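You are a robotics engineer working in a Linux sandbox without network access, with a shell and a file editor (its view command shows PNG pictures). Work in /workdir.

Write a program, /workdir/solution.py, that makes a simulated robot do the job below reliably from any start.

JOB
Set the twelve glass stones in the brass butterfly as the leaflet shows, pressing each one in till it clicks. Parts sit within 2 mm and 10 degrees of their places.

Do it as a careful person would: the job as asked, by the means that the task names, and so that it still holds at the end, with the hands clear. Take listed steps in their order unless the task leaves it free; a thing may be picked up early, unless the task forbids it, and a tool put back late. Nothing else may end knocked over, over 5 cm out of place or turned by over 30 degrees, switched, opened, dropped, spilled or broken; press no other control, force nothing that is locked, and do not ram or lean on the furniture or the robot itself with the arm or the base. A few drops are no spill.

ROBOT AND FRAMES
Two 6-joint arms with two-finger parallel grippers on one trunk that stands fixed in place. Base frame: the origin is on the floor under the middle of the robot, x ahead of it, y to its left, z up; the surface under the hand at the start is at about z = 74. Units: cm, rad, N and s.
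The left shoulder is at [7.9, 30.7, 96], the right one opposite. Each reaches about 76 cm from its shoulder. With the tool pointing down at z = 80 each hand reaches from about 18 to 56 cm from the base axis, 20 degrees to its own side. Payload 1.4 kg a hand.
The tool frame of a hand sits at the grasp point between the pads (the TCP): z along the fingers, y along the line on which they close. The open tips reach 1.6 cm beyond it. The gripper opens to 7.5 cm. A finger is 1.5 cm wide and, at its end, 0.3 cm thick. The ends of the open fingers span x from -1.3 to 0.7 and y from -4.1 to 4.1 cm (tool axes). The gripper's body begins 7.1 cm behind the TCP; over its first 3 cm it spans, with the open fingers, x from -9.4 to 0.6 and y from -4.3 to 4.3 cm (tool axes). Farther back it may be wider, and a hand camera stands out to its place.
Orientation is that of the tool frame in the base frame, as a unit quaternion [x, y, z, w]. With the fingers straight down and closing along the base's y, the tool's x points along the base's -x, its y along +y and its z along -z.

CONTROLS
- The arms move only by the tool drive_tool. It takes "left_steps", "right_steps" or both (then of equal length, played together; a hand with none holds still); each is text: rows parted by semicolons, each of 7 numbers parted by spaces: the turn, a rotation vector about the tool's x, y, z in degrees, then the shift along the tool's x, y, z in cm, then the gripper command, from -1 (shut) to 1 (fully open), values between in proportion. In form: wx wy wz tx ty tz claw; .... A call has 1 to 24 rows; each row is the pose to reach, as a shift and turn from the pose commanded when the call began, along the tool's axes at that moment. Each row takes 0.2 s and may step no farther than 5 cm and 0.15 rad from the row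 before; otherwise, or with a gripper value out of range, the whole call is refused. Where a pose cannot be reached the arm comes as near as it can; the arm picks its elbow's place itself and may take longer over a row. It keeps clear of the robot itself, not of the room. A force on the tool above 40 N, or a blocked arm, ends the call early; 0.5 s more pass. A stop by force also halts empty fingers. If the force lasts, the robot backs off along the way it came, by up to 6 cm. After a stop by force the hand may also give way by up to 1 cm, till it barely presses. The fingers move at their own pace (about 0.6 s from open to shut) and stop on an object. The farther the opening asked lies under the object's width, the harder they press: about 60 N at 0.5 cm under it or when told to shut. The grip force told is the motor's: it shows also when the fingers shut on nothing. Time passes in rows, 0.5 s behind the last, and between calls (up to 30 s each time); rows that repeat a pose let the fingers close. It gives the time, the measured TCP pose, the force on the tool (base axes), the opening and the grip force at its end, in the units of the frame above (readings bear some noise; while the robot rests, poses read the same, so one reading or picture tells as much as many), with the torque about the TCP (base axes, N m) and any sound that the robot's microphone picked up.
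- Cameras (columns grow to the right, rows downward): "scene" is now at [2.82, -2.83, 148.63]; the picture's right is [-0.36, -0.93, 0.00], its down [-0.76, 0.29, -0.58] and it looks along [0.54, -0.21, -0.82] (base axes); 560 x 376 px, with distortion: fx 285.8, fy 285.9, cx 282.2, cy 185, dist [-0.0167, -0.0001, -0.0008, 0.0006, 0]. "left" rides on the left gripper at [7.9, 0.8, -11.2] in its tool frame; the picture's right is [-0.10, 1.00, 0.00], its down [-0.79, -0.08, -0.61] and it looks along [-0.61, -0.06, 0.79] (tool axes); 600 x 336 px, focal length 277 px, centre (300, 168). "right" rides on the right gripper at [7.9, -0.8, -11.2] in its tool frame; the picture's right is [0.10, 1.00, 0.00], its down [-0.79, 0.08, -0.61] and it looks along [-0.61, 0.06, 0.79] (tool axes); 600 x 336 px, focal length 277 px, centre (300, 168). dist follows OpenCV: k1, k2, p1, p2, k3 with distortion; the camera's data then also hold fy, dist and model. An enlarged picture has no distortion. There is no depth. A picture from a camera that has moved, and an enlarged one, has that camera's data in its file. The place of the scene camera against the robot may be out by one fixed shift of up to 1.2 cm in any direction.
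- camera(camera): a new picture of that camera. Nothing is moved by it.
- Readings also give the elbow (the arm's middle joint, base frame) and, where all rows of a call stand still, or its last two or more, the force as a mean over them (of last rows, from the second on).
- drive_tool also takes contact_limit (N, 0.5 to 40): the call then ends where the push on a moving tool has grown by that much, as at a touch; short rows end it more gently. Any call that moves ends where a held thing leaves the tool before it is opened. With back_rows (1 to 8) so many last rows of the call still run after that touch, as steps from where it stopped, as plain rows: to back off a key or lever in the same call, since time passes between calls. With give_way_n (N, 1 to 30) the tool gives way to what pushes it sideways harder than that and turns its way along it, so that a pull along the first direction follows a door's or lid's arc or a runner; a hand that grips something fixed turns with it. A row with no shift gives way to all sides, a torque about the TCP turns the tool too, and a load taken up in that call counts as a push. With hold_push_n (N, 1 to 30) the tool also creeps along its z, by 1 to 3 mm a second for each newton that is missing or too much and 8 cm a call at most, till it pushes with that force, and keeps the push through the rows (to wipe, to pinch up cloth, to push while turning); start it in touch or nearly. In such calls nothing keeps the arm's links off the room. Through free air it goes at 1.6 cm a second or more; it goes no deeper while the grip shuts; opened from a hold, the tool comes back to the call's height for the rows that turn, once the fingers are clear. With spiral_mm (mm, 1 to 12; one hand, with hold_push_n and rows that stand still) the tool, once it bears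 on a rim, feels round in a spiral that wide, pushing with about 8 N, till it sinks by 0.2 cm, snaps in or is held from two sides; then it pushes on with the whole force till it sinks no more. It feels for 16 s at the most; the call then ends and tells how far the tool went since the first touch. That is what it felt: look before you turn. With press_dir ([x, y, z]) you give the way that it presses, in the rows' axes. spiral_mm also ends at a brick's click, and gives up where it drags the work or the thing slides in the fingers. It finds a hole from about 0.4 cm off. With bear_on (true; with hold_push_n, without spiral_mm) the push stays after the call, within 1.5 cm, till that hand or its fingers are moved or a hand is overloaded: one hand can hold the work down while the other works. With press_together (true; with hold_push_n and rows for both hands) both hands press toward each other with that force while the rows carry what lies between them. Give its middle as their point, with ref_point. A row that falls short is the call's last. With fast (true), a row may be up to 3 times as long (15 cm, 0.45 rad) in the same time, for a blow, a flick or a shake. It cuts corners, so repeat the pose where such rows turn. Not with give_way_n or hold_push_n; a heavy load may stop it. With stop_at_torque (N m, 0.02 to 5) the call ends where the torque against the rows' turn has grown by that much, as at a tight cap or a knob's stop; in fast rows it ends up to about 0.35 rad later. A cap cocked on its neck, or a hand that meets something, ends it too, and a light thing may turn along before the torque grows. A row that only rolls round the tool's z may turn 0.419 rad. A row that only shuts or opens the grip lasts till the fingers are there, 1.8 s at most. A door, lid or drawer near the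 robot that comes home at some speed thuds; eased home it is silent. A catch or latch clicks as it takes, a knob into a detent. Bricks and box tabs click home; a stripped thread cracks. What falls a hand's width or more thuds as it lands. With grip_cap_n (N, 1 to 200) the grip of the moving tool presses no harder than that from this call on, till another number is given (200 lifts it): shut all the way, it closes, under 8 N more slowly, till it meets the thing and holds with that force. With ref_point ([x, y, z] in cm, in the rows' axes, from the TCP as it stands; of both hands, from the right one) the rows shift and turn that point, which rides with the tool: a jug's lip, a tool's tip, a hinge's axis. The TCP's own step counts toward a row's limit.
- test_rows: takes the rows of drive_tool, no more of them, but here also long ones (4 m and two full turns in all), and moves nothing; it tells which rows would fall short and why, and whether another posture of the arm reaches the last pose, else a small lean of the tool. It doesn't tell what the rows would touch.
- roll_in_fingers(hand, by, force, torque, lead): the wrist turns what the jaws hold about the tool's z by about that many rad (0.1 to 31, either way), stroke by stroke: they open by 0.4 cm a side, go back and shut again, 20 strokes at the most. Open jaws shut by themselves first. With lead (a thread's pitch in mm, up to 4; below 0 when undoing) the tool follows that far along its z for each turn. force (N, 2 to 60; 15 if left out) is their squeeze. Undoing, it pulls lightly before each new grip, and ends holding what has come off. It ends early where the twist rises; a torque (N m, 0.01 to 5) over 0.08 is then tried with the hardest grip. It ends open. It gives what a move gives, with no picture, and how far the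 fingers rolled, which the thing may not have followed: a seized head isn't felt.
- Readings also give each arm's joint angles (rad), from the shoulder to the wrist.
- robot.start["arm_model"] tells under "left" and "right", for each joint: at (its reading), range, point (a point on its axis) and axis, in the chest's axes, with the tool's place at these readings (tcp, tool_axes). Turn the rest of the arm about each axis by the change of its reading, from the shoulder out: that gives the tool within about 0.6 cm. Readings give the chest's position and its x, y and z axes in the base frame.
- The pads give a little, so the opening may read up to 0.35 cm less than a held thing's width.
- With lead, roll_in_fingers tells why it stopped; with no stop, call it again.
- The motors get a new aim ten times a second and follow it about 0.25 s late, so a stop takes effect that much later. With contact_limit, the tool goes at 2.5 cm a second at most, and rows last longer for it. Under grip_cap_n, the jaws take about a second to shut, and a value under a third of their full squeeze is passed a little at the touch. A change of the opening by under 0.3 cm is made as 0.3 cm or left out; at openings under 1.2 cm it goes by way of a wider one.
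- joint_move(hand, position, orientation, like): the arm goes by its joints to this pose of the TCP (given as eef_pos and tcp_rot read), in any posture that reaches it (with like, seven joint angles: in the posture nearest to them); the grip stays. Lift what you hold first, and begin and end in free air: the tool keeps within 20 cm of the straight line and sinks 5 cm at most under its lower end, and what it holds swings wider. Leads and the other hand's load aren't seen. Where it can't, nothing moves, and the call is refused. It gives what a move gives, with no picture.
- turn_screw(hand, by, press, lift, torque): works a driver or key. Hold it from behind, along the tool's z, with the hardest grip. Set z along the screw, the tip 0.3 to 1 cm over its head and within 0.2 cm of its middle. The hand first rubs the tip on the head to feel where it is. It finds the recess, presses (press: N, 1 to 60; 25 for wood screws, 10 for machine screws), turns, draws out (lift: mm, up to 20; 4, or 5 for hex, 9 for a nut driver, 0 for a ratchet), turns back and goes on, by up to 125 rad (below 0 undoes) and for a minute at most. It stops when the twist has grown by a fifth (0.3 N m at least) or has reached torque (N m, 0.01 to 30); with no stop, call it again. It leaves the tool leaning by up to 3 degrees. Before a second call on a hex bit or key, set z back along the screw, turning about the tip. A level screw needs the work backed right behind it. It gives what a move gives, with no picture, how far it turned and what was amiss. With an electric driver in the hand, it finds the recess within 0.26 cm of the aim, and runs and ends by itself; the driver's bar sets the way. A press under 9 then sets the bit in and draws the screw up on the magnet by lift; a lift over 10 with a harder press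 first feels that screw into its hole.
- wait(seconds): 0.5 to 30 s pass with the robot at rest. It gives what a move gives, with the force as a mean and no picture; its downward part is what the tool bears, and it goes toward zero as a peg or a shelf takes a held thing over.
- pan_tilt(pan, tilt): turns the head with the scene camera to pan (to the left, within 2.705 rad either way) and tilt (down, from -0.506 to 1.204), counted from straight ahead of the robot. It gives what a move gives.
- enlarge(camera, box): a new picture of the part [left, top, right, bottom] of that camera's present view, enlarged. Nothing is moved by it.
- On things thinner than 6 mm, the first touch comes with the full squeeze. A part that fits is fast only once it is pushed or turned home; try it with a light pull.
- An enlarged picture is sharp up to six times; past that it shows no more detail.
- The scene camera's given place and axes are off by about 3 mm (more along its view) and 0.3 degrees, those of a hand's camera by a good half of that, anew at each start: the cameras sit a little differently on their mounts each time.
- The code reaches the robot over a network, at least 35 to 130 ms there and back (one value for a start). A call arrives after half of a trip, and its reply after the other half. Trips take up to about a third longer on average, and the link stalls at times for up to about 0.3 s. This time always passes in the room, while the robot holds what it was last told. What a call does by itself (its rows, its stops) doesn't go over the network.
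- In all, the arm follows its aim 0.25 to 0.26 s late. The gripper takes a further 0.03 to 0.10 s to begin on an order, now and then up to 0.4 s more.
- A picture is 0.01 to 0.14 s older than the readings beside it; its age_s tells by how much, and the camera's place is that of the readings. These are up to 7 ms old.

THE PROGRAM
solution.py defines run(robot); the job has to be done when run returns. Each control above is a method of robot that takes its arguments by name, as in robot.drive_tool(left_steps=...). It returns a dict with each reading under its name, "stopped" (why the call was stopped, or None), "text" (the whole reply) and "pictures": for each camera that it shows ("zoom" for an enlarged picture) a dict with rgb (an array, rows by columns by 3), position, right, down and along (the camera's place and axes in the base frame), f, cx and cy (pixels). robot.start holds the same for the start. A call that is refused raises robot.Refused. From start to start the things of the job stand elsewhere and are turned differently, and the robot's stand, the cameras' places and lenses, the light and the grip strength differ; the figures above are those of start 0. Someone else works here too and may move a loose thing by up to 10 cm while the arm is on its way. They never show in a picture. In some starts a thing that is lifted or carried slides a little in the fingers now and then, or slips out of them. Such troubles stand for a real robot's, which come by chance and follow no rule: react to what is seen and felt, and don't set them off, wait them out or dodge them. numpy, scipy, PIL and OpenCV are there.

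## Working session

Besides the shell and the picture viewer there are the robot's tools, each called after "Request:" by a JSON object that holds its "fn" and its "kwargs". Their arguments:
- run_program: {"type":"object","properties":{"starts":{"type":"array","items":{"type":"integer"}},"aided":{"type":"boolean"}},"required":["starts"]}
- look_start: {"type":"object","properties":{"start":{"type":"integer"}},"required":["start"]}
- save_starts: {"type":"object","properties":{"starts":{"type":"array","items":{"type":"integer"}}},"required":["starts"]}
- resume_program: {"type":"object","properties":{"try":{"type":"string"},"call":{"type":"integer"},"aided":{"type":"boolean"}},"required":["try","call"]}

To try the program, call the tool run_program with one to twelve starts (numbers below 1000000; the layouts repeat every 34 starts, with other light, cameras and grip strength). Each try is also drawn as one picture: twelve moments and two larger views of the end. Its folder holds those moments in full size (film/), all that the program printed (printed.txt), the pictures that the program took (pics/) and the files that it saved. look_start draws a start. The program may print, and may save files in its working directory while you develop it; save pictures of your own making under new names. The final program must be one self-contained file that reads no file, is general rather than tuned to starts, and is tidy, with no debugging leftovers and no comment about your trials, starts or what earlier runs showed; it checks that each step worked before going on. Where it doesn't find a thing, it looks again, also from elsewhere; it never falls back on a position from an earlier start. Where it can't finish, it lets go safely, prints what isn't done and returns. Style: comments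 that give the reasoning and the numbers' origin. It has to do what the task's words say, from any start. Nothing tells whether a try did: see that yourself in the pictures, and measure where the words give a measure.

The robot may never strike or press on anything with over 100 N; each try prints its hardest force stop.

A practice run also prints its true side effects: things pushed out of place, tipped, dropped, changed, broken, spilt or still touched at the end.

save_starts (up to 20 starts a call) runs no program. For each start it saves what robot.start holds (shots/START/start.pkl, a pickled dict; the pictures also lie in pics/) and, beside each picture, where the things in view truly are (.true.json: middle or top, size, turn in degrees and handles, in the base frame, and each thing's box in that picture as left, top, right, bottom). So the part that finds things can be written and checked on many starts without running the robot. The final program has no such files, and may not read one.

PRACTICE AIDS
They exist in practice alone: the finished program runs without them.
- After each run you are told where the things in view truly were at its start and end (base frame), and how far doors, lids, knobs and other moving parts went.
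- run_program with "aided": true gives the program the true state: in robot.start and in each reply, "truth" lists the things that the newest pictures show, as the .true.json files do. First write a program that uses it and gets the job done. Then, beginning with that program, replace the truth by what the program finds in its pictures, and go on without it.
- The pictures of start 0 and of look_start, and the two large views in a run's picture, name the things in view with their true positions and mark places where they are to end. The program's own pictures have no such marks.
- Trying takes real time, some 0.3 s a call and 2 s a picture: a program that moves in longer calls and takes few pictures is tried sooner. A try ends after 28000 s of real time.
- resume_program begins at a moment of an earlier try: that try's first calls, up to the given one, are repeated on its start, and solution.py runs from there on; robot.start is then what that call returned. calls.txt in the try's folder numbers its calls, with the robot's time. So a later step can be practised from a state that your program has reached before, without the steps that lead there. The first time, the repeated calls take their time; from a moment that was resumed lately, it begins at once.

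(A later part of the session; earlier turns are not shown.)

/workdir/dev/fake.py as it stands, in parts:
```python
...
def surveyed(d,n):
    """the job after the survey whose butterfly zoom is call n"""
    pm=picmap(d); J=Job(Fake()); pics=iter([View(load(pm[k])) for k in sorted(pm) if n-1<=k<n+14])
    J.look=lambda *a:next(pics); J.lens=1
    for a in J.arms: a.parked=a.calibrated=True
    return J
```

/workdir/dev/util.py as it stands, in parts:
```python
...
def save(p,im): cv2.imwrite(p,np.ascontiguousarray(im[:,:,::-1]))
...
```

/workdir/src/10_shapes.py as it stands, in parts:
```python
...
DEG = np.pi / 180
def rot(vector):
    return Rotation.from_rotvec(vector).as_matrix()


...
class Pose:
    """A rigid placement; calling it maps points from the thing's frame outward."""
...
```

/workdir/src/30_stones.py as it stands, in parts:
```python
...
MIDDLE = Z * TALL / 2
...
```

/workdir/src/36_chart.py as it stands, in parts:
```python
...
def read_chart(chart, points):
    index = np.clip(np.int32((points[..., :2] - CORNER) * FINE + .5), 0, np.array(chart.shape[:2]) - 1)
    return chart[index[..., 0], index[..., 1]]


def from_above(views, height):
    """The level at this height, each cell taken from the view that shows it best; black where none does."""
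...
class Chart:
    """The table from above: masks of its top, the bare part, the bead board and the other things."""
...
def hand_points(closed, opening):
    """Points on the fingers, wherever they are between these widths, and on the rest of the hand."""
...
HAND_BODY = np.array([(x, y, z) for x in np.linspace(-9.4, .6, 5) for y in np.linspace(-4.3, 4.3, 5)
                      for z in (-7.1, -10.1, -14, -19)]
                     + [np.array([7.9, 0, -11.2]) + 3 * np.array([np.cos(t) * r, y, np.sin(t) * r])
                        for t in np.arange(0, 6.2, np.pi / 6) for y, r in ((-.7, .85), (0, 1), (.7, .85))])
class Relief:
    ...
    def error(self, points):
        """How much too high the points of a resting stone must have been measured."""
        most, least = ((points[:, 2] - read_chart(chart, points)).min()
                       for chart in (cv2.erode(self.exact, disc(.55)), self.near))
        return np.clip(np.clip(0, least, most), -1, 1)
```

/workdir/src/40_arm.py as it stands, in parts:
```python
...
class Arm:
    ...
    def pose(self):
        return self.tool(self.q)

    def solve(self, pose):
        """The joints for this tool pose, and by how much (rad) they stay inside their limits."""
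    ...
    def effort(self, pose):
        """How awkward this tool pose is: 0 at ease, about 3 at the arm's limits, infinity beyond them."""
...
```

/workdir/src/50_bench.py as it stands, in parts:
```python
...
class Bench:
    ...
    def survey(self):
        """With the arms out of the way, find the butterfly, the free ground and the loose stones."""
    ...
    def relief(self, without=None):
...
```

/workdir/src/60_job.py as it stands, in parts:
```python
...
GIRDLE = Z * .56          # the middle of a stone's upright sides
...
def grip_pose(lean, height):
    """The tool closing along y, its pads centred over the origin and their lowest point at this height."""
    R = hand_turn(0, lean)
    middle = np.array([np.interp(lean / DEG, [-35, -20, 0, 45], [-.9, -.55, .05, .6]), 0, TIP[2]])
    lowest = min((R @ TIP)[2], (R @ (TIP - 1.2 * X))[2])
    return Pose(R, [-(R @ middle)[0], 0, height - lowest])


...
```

```bash
cd /workdir; cat dev/x0.py dev/x5.py dev/fake.py dev/t25.py dev/util.py dev/t17.py dev/S.py; cat runs/013_start4/printed.txt | head -300
```

```text
import pickle
np.set_printoptions(precision=2,suppress=True,linewidth=160)
class Log:
    def __init__(s,robot): s.r=robot; s.start=robot.start; s.Refused=robot.Refused; s.log=[]; s.n=0; s.truth=robot.start.get('truth')
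    def __getattr__(s,name):
        f=getattr(s.r,name)
        def g(**k):
            r=f(**k); s.n+=1
            if r.get('pictures'): s.truth=r.get('truth')
            s.log.append((name,k,{a:b for a,b in r.items() if a!='pictures'},list(r.get('pictures',{}))))
            e=extra(r)
            e=[x for x in e if not x.startswith('stops so far')]
            if e and name=='drive_tool': print('   >>',s.n,e)
            return r
        return g
    def save(s): pickle.dump(s.log,open('log.pkl','wb'))
def extra(r): return [l for l in r['text'].split('\n') if l and not l.startswith(('left_','right_','chest','head','time_s','right joints','left joints'))]
def near(T,name,p):
    c=[t for t in T if name in t['name']]
    return min(c,key=lambda t:np.linalg.norm(np.array(t['centre'])[:2]-np.array(p)[:2])) if c else None
def kind_of(t): return [k for k in PLANS if k in t['name']][0]
ROBOT=None
def note(*a): print('#%d'%(ROBOT.n if ROBOT else 0),*a)
def rel(a,b):
    d=a.inv@b; return '%s rot %s'%((b(MIDDLE)-a(MIDDLE)).round(2),(rotvec(b.R@a.R.T)/DEG).round(0))
def truth(B,kind,p):
    t=near(ROBOT.truth or [],kind+' stone',p) if ROBOT else None
    return 'TRUE %s %d'%(np.array(t['centre']),t['tilt']) if t else ''
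def run(robot):
    global ROBOT
    import time,traceback
    ROBOT=robot=Log(robot); t0=time.time(); job=Job(robot)
    try: job.run()
    except Exception: traceback.print_exc(file=__import__('sys').stdout)
    finally: robot.save()
    print('.\n'*12+'END done',len(job.done),'calls',robot.n,'real %d'%(time.time()-t0),'cpu %d'%time.process_time())
import sys; sys.path.insert(0,'dev')
from util import *
import S; from S import *
S.note=lambda *a:print(*a); S.truth=lambda *a:''; S.rel=lambda *a:''
class Fake:
    Refused=KeyError
    def __init__(s,start=0): s.start=pickle.load(open(f'shots/{start}/start.pkl','rb'))
    def test_rows(s,**k): return {'text':'ok'}
def surveyed(d,n):
    """the job after the survey whose butterfly zoom is call n"""
    pm=picmap(d); J=Job(Fake()); pics=iter([View(load(pm[k])) for k in sorted(pm) if n-1<=k<n+14])
    J.look=lambda *a:next(pics); J.lens=1
    for a in J.arms: a.parked=a.calibrated=True
    return J
from fake import *
J=surveyed('runs/013_start4',930); J.done=set(range(12))-{11}; J.survey(); st=J.loose[0]; st.middle=np.array([36.07,18.55,74.18])
R=J.relief(st); im=cv2.applyColorMap(np.uint8(np.clip((R.exact-J.level)*25,0,255)),cv2.COLORMAP_JET)
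cv2.circle(im,tuple(int(v) for v in ((st.middle[:2]-CORNER)*FINE)[::-1]),4,(255,255,255),1)
cv2.imwrite('v/a.png',im[::-1,::-1]); print(np.unique(R.exact-J.level))
for a in J.arms: print(sorted(o[0] for o in J.grasps(a,st,Pose(p=st.middle-MIDDLE),11))[:3])
import numpy as np, cv2, json, pickle, glob
from scipy.spatial.transform import Rotation as Rot
np.set_printoptions(precision=3,suppress=True,linewidth=170)
def load(path):
    path=path[:-4] if path.endswith('.png') else path
    c=json.load(open(path+'.json'))
    for k in ('position','right','down','along','dist'):
        if k in c: c[k]=np.array(c[k],float)
    c['rgb']=cv2.imread(path+'.png')[:,:,::-1].copy()
    return c
def proj(c,P):
    d=np.asarray(P)-c['position']; z=d@c['along']
    return np.stack([c['cx']+c['f']*(d@c['right'])/z,c['cy']+c['f']*(d@c['down'])/z],-1)
def save(p,im): cv2.imwrite(p,np.ascontiguousarray(im[:,:,::-1]))
KINDS=['black','purple','blue','pink','red','green','white']
def kind(t): return [k for k in KINDS if k in t['name']][0]
def dataset(tag,runs=None):
    out=[]
    for d in runs or sorted(glob.glob('runs/008_start*')):
        idx,T=pickle.load(open(d+'/idx.pkl','rb')); L=pickle.load(open(d+'/log.pkl','rb'))
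        files=sorted(f for f in glob.glob(d+'/pics/*.png') if '/000_' not in f)
        calls=[i+1 for i,l in enumerate(L) if l[3]]
        m=dict(zip(calls,files))
        out+=[(m[n],t) for k,n,t in idx if k==tag]
    return out
def sheet(ims,cols,path):
    h=max(i.shape[0] for i in ims); w=max(i.shape[1] for i in ims)
    W=np.zeros(((len(ims)+cols-1)//cols*h,cols*w,3),np.uint8)
    for k,i in enumerate(ims): W[k//cols*h:k//cols*h+i.shape[0],k%cols*w:k%cols*w+i.shape[1]]=i
    save(path,W)
def crop(im,uv,half,size):
    s=size/(2*half); M=np.array([[s,0,-(uv[0]-half)*s],[0,s,-(uv[1]-half)*s]])
    return cv2.warpAffine(np.ascontiguousarray(im).astype(np.uint8),M,(size,size),flags=cv2.INTER_CUBIC)
def text(im,t,y=12,c=(255,255,0)):
    cv2.putText(im,t,(2,y),0,.42,(0,0,0),3); cv2.putText(im,t,(2,y),0,.42,c,1); return im
def picmap(d):
    L=pickle.load(open(d+'/log.pkl','rb')); key=lambda f:int(f.split('/')[-1].split('_')[0]); files=sorted((f for f in glob.glob(d+'/pics/*.png') if '/000_' not in f),key=key)
    return dict(zip([i+1 for i,l in enumerate(L) if l[3]],files))
def draw(v,st,T,size=150,half=2.1,wire=True):
    M=np.array([0,0,.7]); c=v.project(T(M)); h=half*v.scale(T(M)); im=crop(v.rgb,c,h,size); seen=st.facing(T.inv(v.pose.p))
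    if wire:
        for a,b in ((v.project(T(st.ends[seen>0]))-c+h)*size/2/h*16).astype(np.int32): cv2.line(im,a,b,(255,255,0),1,cv2.LINE_AA,4)
    return im
import sys; sys.path.insert(0,'dev')
from util import *
ims=[]
for a in sys.argv[1:]:
    d,n=a.split(':'); pm=picmap('runs/'+d); n=min(pm,key=lambda k:abs(k-int(n))); ims.append(text(load(pm[n])['rgb'],'%s %d'%(d,n)))
sheet(ims,2 if len(ims)<7 else 3,'v/a.png')
import glob as _g
for _f in sorted(_g.glob('/workdir/src/*.py')): exec(compile(open(_f).read(),_f,'exec'))
#7 butterfly 0.8 996 [ 51.58 -19.86  73.4 ] -88.79489084211424
#16   stone blue [36.    6.67] 1.0
#16   stone blue [26.67 -0.67] 1.0
#16   stone green [ 44.33 -25.33] 0.99
#16   stone red [ 34.   -14.67] 0.96
#16   stone pink [61.   2.5] 0.96
#16   stone pink [33.33 -8.17] 0.95
#16   stone red [48.33  9.  ] 0.95
#16   stone purple [ 26.17 -20.33] 0.92
#16   stone black [44.83 -2.5 ] 0.92
#16   stone green [ 31. -36.] 0.89
#16   stone white [35.5 15. ] 0.72
#16   stone white [ 23.67 -30.83] 0.71
#16 span 55.3 -> 55.3 [0. 0. 0.] turn 0 []
#16 == bezel 0 black
#26 calibrated right 5 [ 0.3 -0.   0.3 -4.3 -1.5 -2.6] [-2.18 -0.27 -0.44] [-0.17  0.05 -0.1 ] 0.8
#29  found black [45.09 -2.41 73.89] tilt 1 score 1.04 colour 1.00 TRUE [45.5 -1.9 74.7] 0
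#30   grasp cost 0.0 lean 13 q [ 0.59  1.04  1.14  0.82  0.11 -0.3 ] width 1.3
#33   again [ 0.16 -0.15  0.12] tilt 1 score 0.73
#35   width 1.22 [ 0.03  0.08 -0.05]
#37   held [ 0.16 -0.01 -0.17] rot [-1. -0. -0.] score 1.82
#37   seating cost 0.0 lean 14 q [ 0.22  0.88  1.4   0.71 -0.03  0.25]
#41   held [ 0.05 -0.06 -0.08] rot [-1.  1. -0.] score 1.54
#41   sight 1065 [ 0.05 -0.07  0.07] [ 0.1 -0.1  0. ]
   >> 45 ['heard: snap']
#45    press 10 True [-0.9, 0.8, 14.2] [-0.38 -0.17  0.18]
#46   attempt 0 clicked True
#49 == bezel 1 purple
#52  found purple [ 27.08 -19.15  74.69] tilt 2 score 0.10 colour 0.00 TRUE [ 30.6 -22.3  75.5] 0
Looking afresh: the purple stone is not where it was seen.
#56 butterfly 0.81 982 [ 51.52 -19.87  73.4 ] -88.75277302689648
#65   stone blue [36.    6.67] 1.0
#65   stone blue [26.67 -0.67] 1.0
#65   stone green [ 44.17 -25.33] 0.99
#65   stone red [ 34.   -14.67] 0.96
#65   stone pink [61.   2.5] 0.96
#65   stone pink [33.33 -8.17] 0.95
#65   stone red [48.33  9.  ] 0.95
#65   stone purple [ 30.5  -23.17] 0.91
#65   stone green [ 31.   -35.83] 0.89
#65   stone white [35.5 15. ] 0.72
#65   stone white [ 23.67 -30.83] 0.71
#69  found purple [ 29.92 -22.99  74.72] tilt 1 score 0.95 colour 1.00 TRUE [ 30.6 -22.3  75.5] 0
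#70   grasp cost 0.5 lean 13 q [ 0.27  0.32  2.4   0.27  0.08 -0.17] width 1.6
#73   again [-0.04 -0.04 -0.03] tilt 1 score 0.96
#81   width 1.48 [-0.09  0.09 -0.02]
#83   held [-0.04 -0.    0.  ] rot [0. 0. 0.] score 1.67
#83   seating cost 0.1 lean 14 q [ 0.2   1.04  1.08  0.86 -0.01  0.23]
#88   held [ 0.06 -0.03  0.03] rot [-0.  0.  0.] score 1.21
#88   sight 910 [0.64 0.04 0.21] [ 0.2 -0.2  0.1]
#95    press 10 False [4.5, 0.6, 12.7] [-0.12 -0.21  0.11]
   >> 96 ['heard: snap']
#96    press 16 True [1.5, 0.3, 18.7] [-0.24 -0.2  -0.05]
#97   attempt 0 clicked True
#100 == bezel 2 blue
#103  found blue [35.61  6.62 74.62] tilt 27 score 1.09 colour 1.00 TRUE [36.4  7.2 75.2] 26
#104   grasp cost 0.5 lean 9 q [ 0.83  1.06  1.06  0.99 -0.09  0.9 ] width 2.7
#108   again [ 0.43 -0.11 -0.06] tilt 27 score 1.03
#116   width 2.66 [ 0.04 -0.02 -0.11]
#118   held [-0.06 -0.   -0.03] rot [1. 0. 1.] score 1.23
#118   no seating inf
#119   put down at [40.   -6.   73.72] lean 34 tilt 2 cost 1.1
#130  found blue [40.06 -5.92 73.91] tilt 1 score 1.36 colour 1.00 TRUE [40.7 -5.1 74.7] 0
#131   grasp cost 0.1 lean 21 q [0.59 0.71 1.78 0.34 0.03 0.04] width 2.7
#134   again [ 0.01 -0.   -0.01] tilt 0 score 1.17
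#142   width 2.66 [-0.03  0.09  0.  ]
#144   held [ 0.02  0.01 -0.02] rot [-0. -0. -0.] score 1.39
#144   seating cost 0.0 lean 22 q [ 0.3   1.02  1.14  0.67 -0.01  0.12]
#149   held [0. 0. 0.] rot [0. 0. 0.] score 0.85
#149   sight 619 [-0.05 -0.1   0.2 ] [ 0.2 -0.2 -0.1]
#156    press 10 False [0.8, 0.1, 13.9] [-0.27 -0.15  0.07]
   >> 157 ['heard: snap']
#157    press 16 True [-0.3, 0.3, 18.5] [-0.48 -0.21 -0.12]
#158   attempt 0 clicked True
#161 == bezel 3 blue
#164  found blue [26.13 -0.64 74.8 ] tilt 1 score 1.17 colour 1.00 TRUE [26.9  0.  75.5] 0
#165   grasp cost 0.0 lean 17 q [ 0.91  0.55  2.02  0.36  0.13 -0.28] width 2.7
#168   again [ 0.03 -0.06 -0.07] tilt 1 score 1.07
#171   width 2.66 [ 0.07  0.03 -0.03]
#173   held [ 0.01 -0.02 -0.06] rot [-0. -0.  0.] score 1.43
#173   seating cost 0.0 lean 18 q [ 0.09  1.01  1.14  0.75  0.06 -0.07]
#177   held [-0.    0.04  0.01] rot [-0.  0. -0.] score 0.94
#177   sight 843 [ 0.01 -0.06  0.25] [ 0.1 -0.2 -0.2]
#184    press 10 False [3.7, 0.3, 14.0] [-0.26  0.    0.06]
   >> 185 ['heard: snap']
#185    press 16 True [-1.4, -0.2, 17.7] [-0.39 -0.08 -0.09]
#186   attempt 0 clicked True
#189 == bezel 4 pink
#201 calibrated left 5 [-0.9  0.1  0.3 -1.   2.6  0.7] [ 0.06 -0.6  -0.85] [-0.07  0.13 -0.08] 0.9
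#204  found pink [61.97  2.73 73.79] tilt 2 score 1.22 colour 0.99 TRUE [61.7  3.3 74.7] 0
#205   grasp cost 6.6 lean 42 q [-0.52  1.22  0.88  0.44  0.39 -0.56] width 1.8
#208   again [-0.27 -0.3   0.01] tilt 0 score 0.85
#211   width 1.71 [ 0.08 -0.01  0.03]
#213   held [ 0.13 -0.01 -0.14] rot [ 0. -0.  0.] score 1.15
#213   no seating inf
#214   put down at [30.   -2.   74.49] lean 42 tilt 1 cost 1.9
#228  found pink [29.36 -2.42 74.81] tilt 1 score 1.16 colour 1.00 TRUE [30.2 -1.7 75.5] 0
#229   grasp cost 0.5 lean 34 q [ 0.69  0.52  2.13  0.23  0.52 -0.9 ] width 1.8
#232   again [ 0.1   0.07 -0.12] tilt 1 score 0.71
#240   width 1.71 [ 0.03 -0.06 -0.01]
#242   held [ 0.13 -0.02 -0.15] rot [-0.  2.  0.] score 0.98
#242   seating cost 0.3 lean 35 q [ 0.39  1.03  1.19  0.42 -0.19  0.35]
#248   held [ 0.17 -0.09  0.04] rot [-0. -0.  0.] score 0.79
#248   sight 337 [-0.26  0.14  0.03] [-0.  -0.2  0.5]
   >> 255 ['heard: snap']
#255    press 10 True [-1.5, -1.9, 12.0] [-0.35 -0.17 -0.1 ]
#256   attempt 0 clicked True
#259 == bezel 5 pink
#262  found pink [32.75 -8.22 74.75] tilt 1 score 1.04 colour 1.00 TRUE [33.5 -7.5 75.5] 0
#263   grasp cost 0.5 lean 30 q [ 0.51  0.57  2.    0.54  0.53 -1.32] width 1.8
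#266   again [ 0.15 -0.08 -0.06] tilt 1 score 0.75
#270   width 1.71 [-0.04  0.02  0.06]
#272   held [ 0.08 -0.06 -0.13] rot [-0.  1.  0.] score 0.96
#272   seating cost 0.2 lean 31 q [0.02 0.94 1.34 0.4  0.02 0.04]
#278   held [0. 0. 0.] rot [0. 0. 0.] score 0.22
Looking afresh: the pink stone does not sit in the fingers as it should.
#279   put down at [ 48.  -36.   73.7] lean 30 tilt 1 cost 1.1
#290 butterfly 0.68 891 [ 51.66 -19.76  73.4 ] -89.17680716786153
#299   stone green [ 44.17 -25.  ] 0.99
#299   stone pink [ 47.83 -35.67] 0.98
#299   stone red [ 34.   -14.67] 0.96
#299   stone red [48.33  9.  ] 0.95
#299   stone green [ 31.   -35.83] 0.89
#299   stone white [35.5 15. ] 0.72
#299   stone white [ 23.67 -30.83] 0.71
#303  found pink [ 47.91 -35.8   74.04] tilt 1 score 1.13 colour 1.00 TRUE [ 48.6 -35.   74.7] 0
#304   grasp cost 0.3 lean 26 q [-0.06  0.79  1.63  0.59 -0.37  1.13] width 1.8
#308   again [ 0.06  0.02 -0.07] tilt 1 score 1.23
#314   width 1.71 [ 0.01 -0.03 -0.02]
#316   held [ 0.01 -0.04 -0.05] rot [ 0.  1. -0.] score 1.18
#316   seating cost 0.1 lean 27 q [0.02 0.97 1.26 0.52 0.03 0.06]
#321   held [0. 0. 0.] rot [0. 0. 0.] score 0.44
#321   sight 411 [0.35 0.04 0.24] [-0.1 -0.4  0.1]
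#327    press 10 False [-1.3, -1.0, 13.9] [-0.1  -0.17  0.3 ]
#328    press 16 False [-1.1, -0.7, 20.2] [-0.33 -0.22  0.22]
#329    press 22 False [-1.9, -0.5, 25.8] [-0.76 -0.19 -0.16]
#330    press 28 False [-6.2, 1.4, 31.0] [-1.1  -0.43 -0.6 ]
#331   attempt 0 clicked False
#334   held [ 0.14  0.08 -0.08] rot [-0. -0.  0.] score 0.57
#334   sight 398 [0.06 0.06 0.26] [ 0.2 -0.4 -0. ]
#341    press 10 False [2.0, -1.1, 14.4] [-0.12 -0.21  0.31]
#342    press 16 False [-0.2, -0.3, 20.3] [-0.31 -0.12  0.22]
#343    press 22 False [-0.4, -0.6, 26.1] [-0.74 -0.2  -0.03]
#344    press 28 False [-0.4, 0.9, 30.6] [-1.11 -0.28 -0.6 ]
#345   attempt 1 clicked False
#349   held [-0.04 -0.08 -0.02] rot [-0. -0. -0.] score 0.93
#349   sight 393 [0.52 0.72 1.11] [ 0.3 -0.6  0.3]
   >> 356 ['heard: snap']
#356    press 10 True [1.2, 0.0, 13.2] [-0.22  0.45  0.11]
#357   attempt 2 clicked True
   >> 360 ['stops so far: 1, the hardest at 40 N', 'stopped in row 2 (right hand): the force on the tool passed its limit at 40 N (the readings are from after the stop); the commanded pose is now the measured one']
Looking afresh: stopped in row 2 (right hand): the force on the tool passed its limit at 40 N (the readings are from after the stop); the commanded pose is now the measured one.
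   >> 361 ['stops so far: 1, the hardest at 40 N']
   >> 362 ['stops so far: 1, the hardest at 40 N']
   >> 363 ['stops so far: 1, the hardest at 40 N']
   >> 364 ['stops so far: 1, the hardest at 40 N']
   >> 365 ['stops so far: 1, the hardest at 40 N']
#367 butterfly 0.66 879 [ 51.65 -19.78  73.4 ] -89.41719239555144
#376   stone green [ 44.   -24.67] 0.98
#376   stone red [ 34.   -14.67] 0.96
#376   stone red [48.33  9.  ] 0.95
#376   stone green [ 31.   -35.83] 0.89
#376   stone white [35.5 15. ] 0.72
#376   stone white [ 23.67 -30.83] 0.71
   >> 377 ['stops so far: 1, the hardest at 40 N']
   >> 378 ['stops so far: 1, the hardest at 40 N']
Looking afresh: no pink stone is to be seen.
   >> 380 ['stops so far: 1, the hardest at 40 N']
   >> 381 ['stops so far: 1, the hardest at 40 N']
#383 butterfly 0.66 877 [ 51.65 -19.78  73.4 ] -89.41770500130878
#392   stone green [ 44.   -24.67] 0.98
#392   stone red [ 34.   -14.67] 0.96
#392   stone red [48.33  9.  ] 0.95
#392   stone green [ 31.   -35.83] 0.89
#392   stone white [35.5 15. ] 0.72
#392   stone white [ 23.67 -30.83] 0.71
   >> 393 ['stops so far: 1, the hardest at 40 N']
   >> 394 ['stops so far: 1, the hardest at 40 N']
Looking afresh: no pink stone is to be seen.
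   >> 396 ['stops so far: 1, the hardest at 40 N']
   >> 397 ['stops so far: 1, the hardest at 40 N']
#399 butterfly 0.66 877 [ 51.65 -19.78  73.4 ] -89.41862718662169
#408   stone green [ 44.   -24.67] 0.98
#408   stone red [ 34.   -14.67] 0.96
#408   stone red [48.33  9.  ] 0.95
#408   stone green [ 31. -36.] 0.89
#408   stone white [35.5 15. ] 0.72
#408   stone white [ 23.67 -30.83] 0.71
   >> 409 ['stops so far: 1, the hardest at 40 N']
   >> 410 ['stops so far: 1, the hardest at 40 N']
Looking afresh: no pink stone is to be seen.
   >> 412 ['stops so far: 1, the hardest at 40 N']
   >> 413 ['stops so far: 1, the hardest at 40 N']
#415 butterfly 0.66 878 [ 51.65 -19.78  73.4 ] -89.41892454798743
#424   stone green [ 44.   -24.67] 0.98
#424   stone red [ 34.   -14.67] 0.96
#424   stone red [48.33  9.  ] 0.95
#424   stone green [ 31.   -35.83] 0.89
#424   stone white [35.5 15. ] 0.72
#424   stone white [ 23.67 -30.83] 0.71
   >> 425 ['stops so far: 1, the hardest at 40 N']
   >> 426 ['stops so far: 1, the hardest at 40 N']
Looking afresh: no pink stone is to be seen.
   >> 428 ['stops so far: 1, the hardest at 40 N']
   >> 429 ['stops so far: 1, the hardest at 40 N']
#431 butterfly 0.66 878 [ 51.65 -19.78  73.4 ] -89.41900410906663
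#440   stone green [ 44.   -24.67] 0.98
#440   stone red [ 34.   -14.67] 0.96
#440   stone red [48.33  9.  ] 0.95
#440   stone green [ 31. -36.] 0.89
#440   stone white [35.5 15. ] 0.72
#440   stone white [ 23.67 -30.83] 0.71
   >> 441 ['stops so far: 1, the hardest at 40 N']
   >> 442 ['stops so far: 1, the hardest at 40 N']
Looking afresh: no pink stone is to be seen.
   >> 444 ['stops so far: 1, the hardest at 40 N']
   >> 445 ['stops so far: 1, the hardest at 40 N']
#447 butterfly 0.66 877 [ 51.65 -19.78  73.4 ] -89.4184424985052
#456   stone green [ 44.   -24.67] 0.98
#456   stone red [ 34.   -14.67] 0.96
#456   stone red [48.33  9.  ] 0.95
#456   stone green [ 31. -36.] 0.89
#456   stone white [35.5 15. ] 0.72
#456   stone white [ 23.67 -30.83] 0.71
   >> 457 ['stops so far: 1, the hardest at 40 N']
   >> 458 ['stops so far: 1, the hardest at 40 N']
Looking afresh: no pink stone is to be seen.
   >> 460 ['stops so far: 1, the hardest at 40 N']
   >> 461 ['stops so far: 1, the hardest at 40 N']
#463 butterfly 0.66 877 [ 51.65 -19.78  73.4 ] -89.4184113886616
#472   stone green [ 44.   -24.67] 0.98
#472   stone red [ 34.   -14.67] 0.96
#472   stone red [48.33  9.  ] 0.95
#472   stone green [ 31.   -35.83] 0.89
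#472   stone white [35.5 15. ] 0.72
#472   stone white [ 23.67 -30.83] 0.71
   >> 473 ['stops so far: 1, the hardest at 40 N']
   >> 474 ['stops so far: 1, the hardest at 40 N']
Looking afresh: no pink stone is to be seen.
   >> 476 ['stops so far: 1, the hardest at 40 N']
   >> 477 ['stops so far: 1, the hardest at 40 N']
#479 butterfly 0.66 877 [ 51.65 -19.78  73.4 ] -89.41864510028535
#488   stone green [ 44.   -24.67] 0.98
#488   stone red [ 34.   -14.67] 0.96
#488   stone red [48.33  9.  ] 0.95
#488   stone green [ 31.   -35.83] 0.89
#488   stone white [35.5 15. ] 0.72
#488   stone white [ 23.67 -30.83] 0.71
   >> 489 ['stops so far: 1, the hardest at 40 N']
   >> 490 ['stops so far: 1, the hardest at 40 N']
Looking afresh: no pink stone is to be seen.
   >> 492 ['stops so far: 1, the hardest at 40 N']
   >> 493 ['stops so far: 1, the hardest at 40 N']
#495 butterfly 0.66 877 [ 51.65 -19.78  73.4 ] -89.41866450914327
#504   stone green [ 44.   -24.67] 0.98
#504   stone red [ 34.   -14.67] 0.96
#504   stone red [48.33  9.  ] 0.95
#504   stone green [ 31. -36.] 0.89
#504   stone white [35.5 15. ] 0.72
#504   stone white [ 23.67 -30.83] 0.71
   >> 505 ['stops so far: 1, the hardest at 40 N']
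   >> 506 ['stops so far: 1, the hardest at 40 N']
Looking afresh: no pink stone is to be seen.
   >> 508 ['stops so far: 1, the hardest at 40 N']
   >> 509 ['stops so far: 1, the hardest at 40 N']
#511 butterfly 0.66 877 [ 51.65 -19.78  73.4 ] -89.41917655455208
#520   stone green [ 44.   -24.67] 0.98
#520   stone red [ 34.   -14.67] 0.96
#520   stone red [48.33  9.  ] 0.95
#520   stone green [ 31. -36.] 0.89
#520   stone white [35.5 15. ] 0.72
#520   stone white [ 23.67 -30.83] 0.71
   >> 521 ['stops so far: 1, the hardest at 40 N']
   >> 522 ['stops so far: 1, the hardest at 40 N']
Looking afresh: no pink stone is to be seen.
   >> 524 ['stops so far: 1, the hardest at 40 N']
   >> 525 ['stops so far: 1, the hardest at 40 N']
#527 butterfly 0.66 877 [ 51.65 -19.78  73.4 ] -89.41836535198087
#536   stone green [ 44.   -24.67] 0.98
#536   stone red [ 34.   -14.67] 0.96
#536   stone red [48.33  9.  ] 0.95
#536   stone green [ 31. -36.] 0.89
#536   stone white [35.5 15. ] 0.72
#536   stone white [ 23.67 -30.83] 0.71
   >> 537 ['stops so far: 1, the hardest at 40 N']
   >> 538 ['stops so far: 1, the hardest at 40 N']
Looking afresh: no pink stone is to be seen.
   >> 540 ['stops so far: 1, the hardest at 40 N']
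   >> 541 ['stops so far: 1, the hardest at 40 N']
#543 butterfly 0.66 877 [ 51.65 -19.78  73.4 ] -89.41929080435857
#552   stone green [ 44.   -24.67] 0.98
#552   stone red [ 34.   -14.67] 0.96
#552   stone red [48.33  9.  ] 0.95
#552   stone green [ 31.   -35.83] 0.89
#552   stone white [35.5 15. ] 0.72
#552   stone white [ 23.67 -30.83] 0.71
   >> 553 ['stops so far: 1, the hardest at 40 N']
   >> 554 ['stops so far: 1, the hardest at 40 N']
Looking afresh: no pink stone is to be seen.
Not done: a pink stone is not set.
```

View /workdir/start0/pics/000_scene.png

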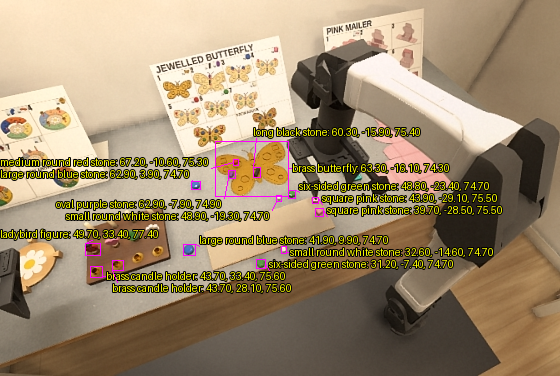

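```bash
cd /workdir; grep -v 'stops so far\|  stone \|butterfly 0' runs/013_start4/printed.txt | sed -n '/Not done: a pink/,$p' | head -120; python3 dev/t25.py
```

```text
Not done: a pink stone is not set.
#555 == bezel 6 red
#573  found red [48.98  9.13 73.67] tilt 1 score 1.40 colour 1.00 TRUE [48.8  9.6 74.7] 0
#574   grasp cost 0.9 lean 42 q [-0.53  0.7   1.94 -0.13  0.35 -0.5 ] width 1.8
#579   again [ 0.05 -0.01  0.04] tilt 1 score 1.02
#585   width 1.67 [-0.03 -0.    0.03]
#587   held [ 0.08 -0.01 -0.11] rot [-1. -0.  0.] score 1.00
#587   seating cost 0.5 lean 43 q [-0.69  1.09  1.12  0.19  0.03 -0.11]
#591   held [0. 0. 0.] rot [0. 0. 0.] score 0.46
#591   sight 754 [ 0.58 -0.13  0.05] [-0.1 -0.1 -0.2]
#598    press 10 False [-0.4, 0.0, 10.9] [-0.54  0.15 -0.22]
#599    press 16 True [1.0, -1.9, 16.8] [-0.75  0.32 -0.63]
#600   attempt 0 clicked True
#603 == bezel 7 red
#608  found red [ 33.48 -14.57  74.72] tilt 1 score 1.21 colour 1.00 TRUE [ 34.2 -13.8  75.5] 0
#609   grasp cost 0.0 lean 13 q [ 0.48  0.5   2.11  0.38  0.05 -0.06] width 1.8
#612   again [-0.01 -0.01 -0.04] tilt 1 score 1.25
#615   width 1.67 [-0.09 -0.07 -0.01]
#617   held [-0.05 -0.01  0.  ] rot [-1. -0. -0.] score 1.70
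#617   seating cost 0.1 lean 13 q [ 0.02  1.04  1.07  0.87  0.06 -0.13]
#621   held [ 0.04  0.03 -0.02] rot [ 0. -0. -0.] score 0.95
#621   sight 692 [0.19 0.01 0.26] [-0.1 -0.2  0.1]
#628    press 10 False [-2.0, 1.0, 14.9] [-0.03  0.    0.4 ]
#629    press 16 False [-1.7, 1.0, 19.7] [-0.11 -0.03  0.36]
#630    press 22 False [-1.0, 0.2, 26.1] [-0.43 -0.06  0.16]
#631    press 28 False [2.3, 0.1, 30.6] [-0.78 -0.05 -0.35]
#632   attempt 0 clicked False
#635   held [-0.02 -0.01 -0.02] rot [-0.  0.  0.] score 0.94
#635   sight 688 [0.04 0.08 0.35] [-0.  -0.3 -0.1]
#638    press 10 False [4.7, -0.2, 14.0] [-0.27  0.04  0.06]
#639    press 16 True [-1.5, -1.5, 17.8] [-0.41  0.03 -0.11]
#640   attempt 1 clicked True
#643 == bezel 8 green
#646  found green [ 43.79 -24.58  74.2 ] tilt 2 score 0.93 colour 1.00 TRUE [ 44.4 -23.8  75. ] 0
#647   grasp cost 0.0 lean 13 q [ 0.14  0.71  1.76  0.52  0.09 -0.21] width 2.2
#650   again [-0.06 -0.01  0.05] tilt 1 score 0.82
#655   width 2.05 [0.   0.01 0.04]
#657   held [ 0.05 -0.01 -0.02] rot [-0.  0. -0.] score 1.18
#657   seating cost 0.0 lean 14 q [ 0.31  0.91  1.32  0.74  0.08 -0.16]
#662   held [0. 0. 0.] rot [0. 0. 0.] score 0.72
#662   sight 704 [-0.75  0.2   0.07] [ 0.1 -0.   0.6]
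#668    press 10 False [3.0, -0.1, 14.2] [-0.23 -0.25  0.15]
#669    press 16 True [0.6, -0.5, 18.3] [-0.38 -0.31  0.  ]
#670   attempt 0 clicked True
#673 == bezel 9 green
#678  found green [ 30.58 -35.93  73.99] tilt 1 score 0.91 colour 1.00 TRUE [ 31.3 -35.1  74.7] 0
#679   grasp cost 0.2 lean 21 q [-0.15  0.3   2.48  0.17 -0.25  0.85] width 2.2
#682   again [-0.03 -0.03 -0.01] tilt 1 score 1.07
#685   width 2.05 [ 0.04 -0.03  0.1 ]
#687   held [ 0.14  0.   -0.07] rot [-0.  0. -0.] score 1.28
#687   seating cost 0.1 lean 21 q [ 0.12  0.73  1.68  0.45  0.17 -0.34]
#692   held [-0.06 -0.01  0.03] rot [0. 1. 0.] score 0.83
#692   sight 732 [-0.12 -0.01  0.05] [ 0.  -0.1 -0.1]
#697    press 10 False [1.7, -1.2, 13.7] [-0.34 -0.25  0.15]
#698    press 16 True [-0.5, -0.4, 19.4] [-0.51 -0.37  0.02]
#699   attempt 0 clicked True
#702 == bezel 10 white
#705  found white [ 23.12 -30.86  74.27] tilt 0 score 1.41 colour 1.00 TRUE [ 24.1 -30.   74.7] 0
#706   grasp cost 0.3 lean 13 q [-0.05  0.13  2.68  0.33 -0.2   1.33] width 1.4
#710   again [ 0.21  0.22 -0.11] tilt 0 score 1.38
#718   width 1.25 [-0.4  -0.03 -0.06]
#720   held [-0.05  0.01  0.25] rot [ 0.  2. -1.] score 2.15
#720   seating cost 0.0 lean 15 q [ 0.4   0.78  1.57  0.61  0.05 -0.14]
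#725   held [-0.07 -0.04  0.02] rot [ 1. -0.  0.] score 1.20
#725   sight 560 [-0.09 -0.08 -0.01] [ 0.2 -0.   0.1]
#730    press 10 False [2.1, 0.3, 12.7] [-0.18 -0.18  0.1 ]
#731    press 16 True [1.5, 0.5, 18.9] [-0.22 -0.33 -0.02]
#732   attempt 0 clicked True
#735 == bezel 11 white
#740  found white [35.13 14.83 74.16] tilt 0 score 1.21 colour 1.00 TRUE [35.9 15.6 74.7] 0
#741   grasp cost 0.3 lean 30 q [ 0.92  1.01  1.24  0.49  0.24 -0.35] width 1.4
#744   again [ 0.26 -0.05 -0.03] tilt 1 score 1.03
#752   width 0.00 [0.03 0.39 0.75]
Looking afresh: the fingers missed the white stone.
#774  found white [36.04 18.55 74.17] tilt 1 score 1.07 colour 1.00 TRUE [36.7 19.3 74.7] 0
Looking afresh: neither hand can get at the white stone.
#793  found white [36.07 18.54 74.16] tilt 0 score 1.08 colour 1.00 TRUE [36.7 19.3 74.7] 0
Looking afresh: neither hand can get at the white stone.
#812  found white [36.05 18.54 74.18] tilt 1 score 1.03 colour 1.00 TRUE [36.7 19.3 74.7] 0
Looking afresh: neither hand can get at the white stone.
#831  found white [36.02 18.58 74.16] tilt 1 score 1.01 colour 1.00 TRUE [36.7 19.3 74.7] 0
Looking afresh: neither hand can get at the white stone.
#850  found white [36.03 18.56 74.18] tilt 1 score 1.06 colour 1.00 TRUE [36.7 19.3 74.7] 0
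Looking afresh: neither hand can get at the white stone.
#869  found white [36.08 18.52 74.19] tilt 0 score 1.06 colour 1.00 TRUE [36.7 19.3 74.7] 0
Looking afresh: neither hand can get at the white stone.
#888  found white [36.05 18.54 74.19] tilt 0 score 1.07 colour 1.00 TRUE [36.7 19.3 74.7] 0
Looking afresh: neither hand can get at the white stone.
#907  found white [36.02 18.57 74.17] tilt 1 score 1.04 colour 1.00 TRUE [36.7 19.3 74.7] 0
Looking afresh: neither hand can get at the white stone.
#926  found white [36.08 18.52 74.16] tilt 1 score 1.07 colour 1.00 TRUE [36.7 19.3 74.7] 0
Looking afresh: neither hand can get at the white stone.
#945  found white [36.07 18.55 74.18] tilt 0 score 1.04 colour 1.00 TRUE [36.7 19.3 74.7] 0
Looking afresh: neither hand can get at the white stone.
#964  found white [36.04 18.54 74.17] tilt 0 score 1.03 colour 1.00 TRUE [36.7 19.3 74.7] 0
Looking afresh: neither hand can get at the white stone.
#983  found white [36.08 18.49 74.17] tilt 0 score 1.10 colour 1.00 TRUE [36.7 19.3 74.7] 0
Looking afresh: neither hand can get at the white stone.
#1002  found white [36.05 18.52 74.17] tilt 0 score 1.08 colour 1.00 TRUE [36.7 19.3 74.7] 0
Looking afresh: neither hand can get at the white stone.
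Not done: a white stone is not set.
#1016 off home [-0.03  0.17 -0.  ]
.
.
.
.
.
.
.
.
.
.
.
.
END done 11 calls 1016 real 1565 cpu 169
butterfly 0.61 806 [ 51.553 -19.687  73.385] -89.19298725349395
  stone white [36.5   18.667] 0.34
[ 0.     0.219  0.42   0.663  0.72   0.8    1.111  1.33   1.333  1.549  1.82   2.     2.636  2.646  3.292  4.     4.656  5.302  5.313  5.969  6.625  6.667  7.313  7.333
  7.959  7.99   8.    30.   ]
[]
[]
```

View /workdir/v/a.png

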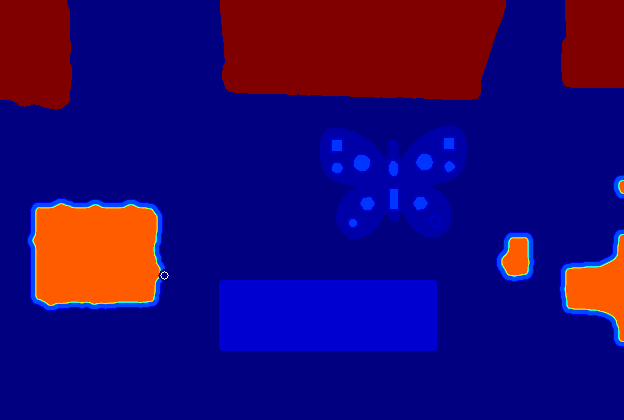

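```bash
cd /workdir; python3 dev/t17.py 013_start4:740 013_start4:744 013_start4:774 013_start4:936 013_start4:933 013_start4:929
```

```text
(no output)
```

View /workdir/v/a.png

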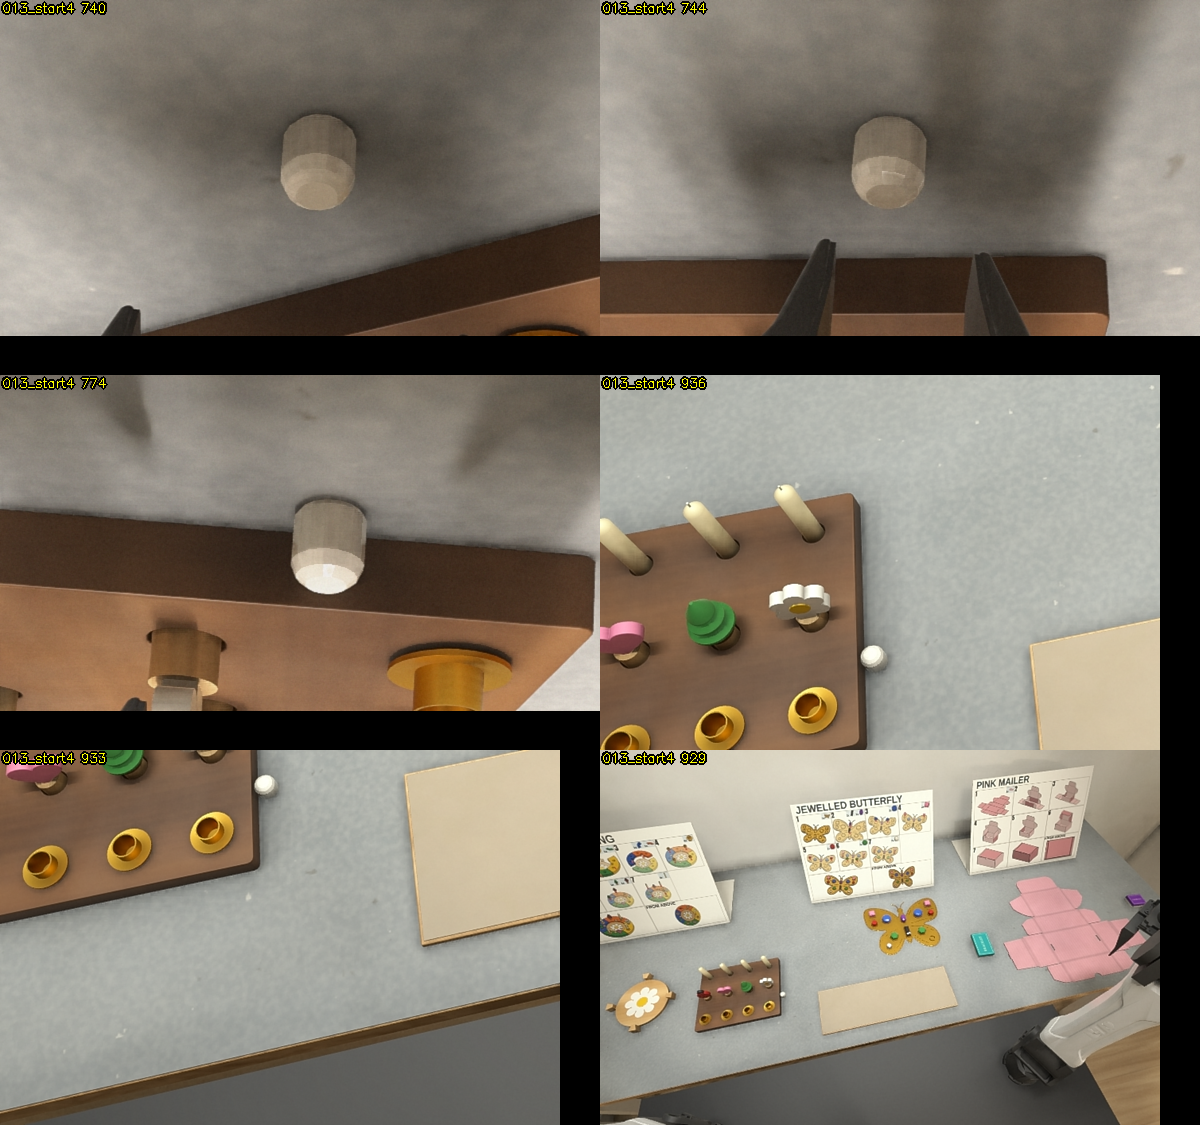

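```bash
cd /workdir; cat > dev/t26.py <<'E'
from fake import *
J=surveyed('runs/013_start4',930); J.done=set(range(12))-{11}; J.survey(); st=J.loose[0]; st.middle=np.array([36.07,18.55,74.18])
R=J.relief(st); pose=Pose(p=st.middle-MIDDLE); sh=st.shape
print(R.error(pose(np.r_[sh.points,sh.corners])))
f=hand_points(1.4,2.5)
for a in J.arms:
  for h in (45,67,90,112):
    for lean in (-20,-10,0,10,20,30):
        tool=Pose(rot(Z*h*DEG),pose(GIRDLE))@grip_pose(lean*DEG,0)
        F,B=tool(f),tool(HAND_BODY)
        print(a.side,h,lean,'%.1f'%a.effort(tool),a.solve(tool)[0].round(2),[(F[:,2]-read_chart(c,F)).min().round(2) for c in (R.exact,R.near)],(B[:,2]-read_chart(R.wide,B)).min().round(2))
E
python3 dev/t26.py
```

```text
butterfly 0.61 806 [ 51.553 -19.687  73.385] -89.19298725349395
  stone white [36.5   18.667] 0.34
0.0
right 45 -20 inf [0.98 1.56 0.3  1.5  0.07 0.19] [np.float64(-6.69), np.float64(-6.93)] -1.78
right 45 -10 inf [0.99 1.53 0.3  1.5  0.04 0.2 ] [np.float64(-6.6), np.float64(-6.93)] 0.11
right 45 0 inf [1.   1.51 0.3  1.39 0.   0.21] [np.float64(-6.93), np.float64(-6.93)] 1.77
right 45 10 inf [ 1.01  1.5   0.3   1.24 -0.04  0.22] [np.float64(-6.72), np.float64(-6.82)] 1.65
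right 45 20 1.4 [ 1.02  1.34  0.55  0.91 -0.08  0.22] [np.float64(-6.51), np.float64(-6.72)] 2.12
right 45 30 0.1 [ 1.04  1.08  1.11  0.43 -0.13  0.22] [np.float64(-6.33), np.float64(-6.63)] 1.88
right 67 -20 inf [ 1.04  1.56  0.3   1.5  -0.04 -0.12] [np.float64(-6.45), np.float64(-6.69)] -1.78
right 67 -10 inf [ 1.03  1.53  0.3   1.5  -0.02 -0.13] [np.float64(-6.28), np.float64(-6.93)] 0.11
right 67 0 inf [ 1.03  1.51  0.3   1.39  0.   -0.14] [np.float64(-6.53), np.float64(-6.93)] 1.77
right 67 10 inf [ 1.02  1.5   0.3   1.23  0.03 -0.15] [np.float64(-6.25), np.float64(-6.72)] 2.09
right 67 20 1.3 [ 1.01  1.34  0.57  0.9   0.05 -0.15] [np.float64(-6.0), np.float64(-6.51)] 2.12
right 67 30 0.1 [ 1.    1.08  1.13  0.42  0.08 -0.15] [np.float64(-6.33), np.float64(-6.63)] 3.13
right 90 -20 inf [ 1.1   1.56  0.3   1.5  -0.16 -0.45] [np.float64(-6.45), np.float64(-6.69)] -1.78
right 90 -10 inf [ 1.08  1.53  0.3   1.5  -0.08 -0.49] [np.float64(-6.28), np.float64(-6.6)] 0.11
right 90 0 inf [ 1.05  1.51  0.3   1.39  0.   -0.52] [np.float64(-6.53), np.float64(-6.93)] 1.77
right 90 10 inf [ 1.03  1.5   0.3   1.26  0.09 -0.54] [np.float64(-6.25), np.float64(-6.72)] 2.09
right 90 20 inf [ 1.    1.44  0.35  1.06  0.19 -0.54] [np.float64(-6.0), np.float64(-6.51)] 2.98
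right 90 30 0.3 [ 0.97  1.13  1.01  0.56  0.29 -0.54] [np.float64(-5.77), np.float64(-6.33)] 3.13
right 112 -20 inf [ 1.14  1.55  0.3   1.5  -0.25 -0.78] [np.float64(-6.69), np.float64(-6.93)] -1.78
right 112 -10 inf [ 1.11  1.53  0.3   1.49 -0.13 -0.84] [np.float64(-6.6), np.float64(-6.93)] 0.11
right 112 0 inf [ 1.08  1.51  0.3   1.39  0.   -0.88] [np.float64(-6.93), np.float64(-6.93)] 1.77
right 112 10 inf [ 1.03  1.49  0.3   1.3   0.14 -0.91] [np.float64(-6.72), np.float64(-6.82)] 2.09
right 112 20 inf [ 0.99  1.49  0.3   1.21  0.28 -0.94] [np.float64(-6.51), np.float64(-6.72)] 2.12
right 112 30 1.1 [ 0.94  1.28  0.7   0.87  0.44 -0.95] [np.float64(-6.58), np.float64(-6.88)] 3.13
left 45 -20 0.7 [-0.12  0.79  1.79  0.78 -0.27 -0.88] [np.float64(-6.69), np.float64(-6.93)] -1.78
left 45 -10 0.4 [-0.18  0.68  1.91  0.65 -0.14 -0.96] [np.float64(-6.6), np.float64(-6.93)] 0.11
left 45 0 0.3 [-0.24  0.59  2.02  0.52  0.   -1.03] [np.float64(-6.93), np.float64(-6.93)] 1.77
left 45 10 0.2 [-0.33  0.52  2.12  0.42  0.16 -1.11] [np.float64(-6.72), np.float64(-6.82)] 1.65
left 45 20 0.2 [-0.42  0.48  2.2   0.33  0.32 -1.18] [np.float64(-6.51), np.float64(-6.72)] 2.12
left 45 30 0.3 [-0.51  0.47  2.25  0.27  0.5  -1.26] [np.float64(-6.33), np.float64(-6.63)] 1.88
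left 67 -20 0.8 [-0.07  0.68  2.    0.58 -0.33 -1.22] [np.float64(-6.45), np.float64(-6.69)] -1.78
left 67 -10 0.5 [-0.14  0.6   2.06  0.52 -0.17 -1.31] [np.float64(-6.28), np.float64(-6.93)] 0.11
left 67 0 0.4 [-0.23  0.55  2.1   0.49  0.   -1.4 ] [np.float64(-6.53), np.float64(-6.93)] 1.77
left 67 10 0.3 [-0.32  0.52  2.12  0.49  0.17 -1.49] [np.float64(-6.25), np.float64(-6.72)] 2.09
left 67 20 0.4 [-0.42  0.52  2.12  0.51  0.35 -1.59] [np.float64(-6.0), np.float64(-6.51)] 2.12
left 67 30 0.5 [-0.52  0.56  2.09  0.56  0.52 -1.7 ] [np.float64(-6.33), np.float64(-6.63)] 3.13
left 90 -20 1.0 [-0.05  0.56  2.24  0.32 -0.35 -1.63] [np.float64(-6.45), np.float64(-6.69)] -1.78
left 90 -10 0.7 [-0.14  0.52  2.22  0.38 -0.17 -1.71] [np.float64(-6.28), np.float64(-6.6)] 0.11
left 90 0 0.9 [-0.23  0.51  2.18  0.45  0.   -1.8 ] [np.float64(-6.53), np.float64(-6.93)] 1.77
left 90 10 1.3 [-0.32  0.52  2.12  0.56  0.17 -1.9 ] [np.float64(-6.25), np.float64(-6.72)] 2.09
left 90 20 inf [-0.42  0.57  2.03  0.68  0.32 -2.01] [np.float64(-6.0), np.float64(-6.51)] 2.98
left 90 30 inf [-0.5   0.65  1.92  0.83  0.45 -2.02] [np.float64(-5.77), np.float64(-6.33)] 3.13
left 112 -20 inf [-0.09  0.46  2.45  0.07 -0.31 -2.02] [np.float64(-6.69), np.float64(-6.93)] -1.78
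left 112 -10 inf [-0.17  0.44  2.36  0.24 -0.15 -2.02] [np.float64(-6.6), np.float64(-6.93)] 0.11
left 112 0 inf [-0.25  0.47  2.26  0.42  0.   -2.02] [np.float64(-6.93), np.float64(-6.93)] 1.77
left 112 10 inf [-0.33  0.52  2.12  0.61  0.13 -2.02] [np.float64(-6.72), np.float64(-6.82)] 2.09
left 112 20 inf [-0.4   0.61  1.97  0.81  0.24 -2.02] [np.float64(-6.51), np.float64(-6.72)] 2.12
left 112 30 inf [-0.47  0.73  1.8   1.03  0.34 -2.02] [np.float64(-6.58), np.float64(-6.88)] 3.13
```

```bash
cd /workdir; cat > dev/t27.py <<'E'
from fake import *
import sys
d,n=sys.argv[1],int(sys.argv[2])
J=surveyed(d,n); J.done=set()
old=S.Chart.__init__
V=[]
def init(s,views,*a): V.append(views); old(s,views,*a)
S.Chart.__init__=init
J.gather=lambda *a,**k:None
J.survey(); c=J.chart
rgb=np.uint8(from_above(V[0],J.level+.4)).copy()
k=2; big=cv2.resize(rgb,None,fx=k,fy=k,interpolation=cv2.INTER_CUBIC)
for m,col in ((c.things,(255,0,0)),(c.heights>1,(0,255,0)),(c.heights>5,(0,0,255))):
    cs,_=cv2.findContours(cv2.resize(np.uint8(m),None,fx=k,fy=k,interpolation=cv2.INTER_NEAREST),cv2.RETR_LIST,cv2.CHAIN_APPROX_NONE); cv2.drawContours(big,cs,-1,col,1)
save('v/a.png',big[::-1,::-1])
E
python3 dev/t27.py runs/013_start4 930
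```

```text
butterfly 0.61 806 [ 51.553 -19.687  73.385] -89.19298725349395
```

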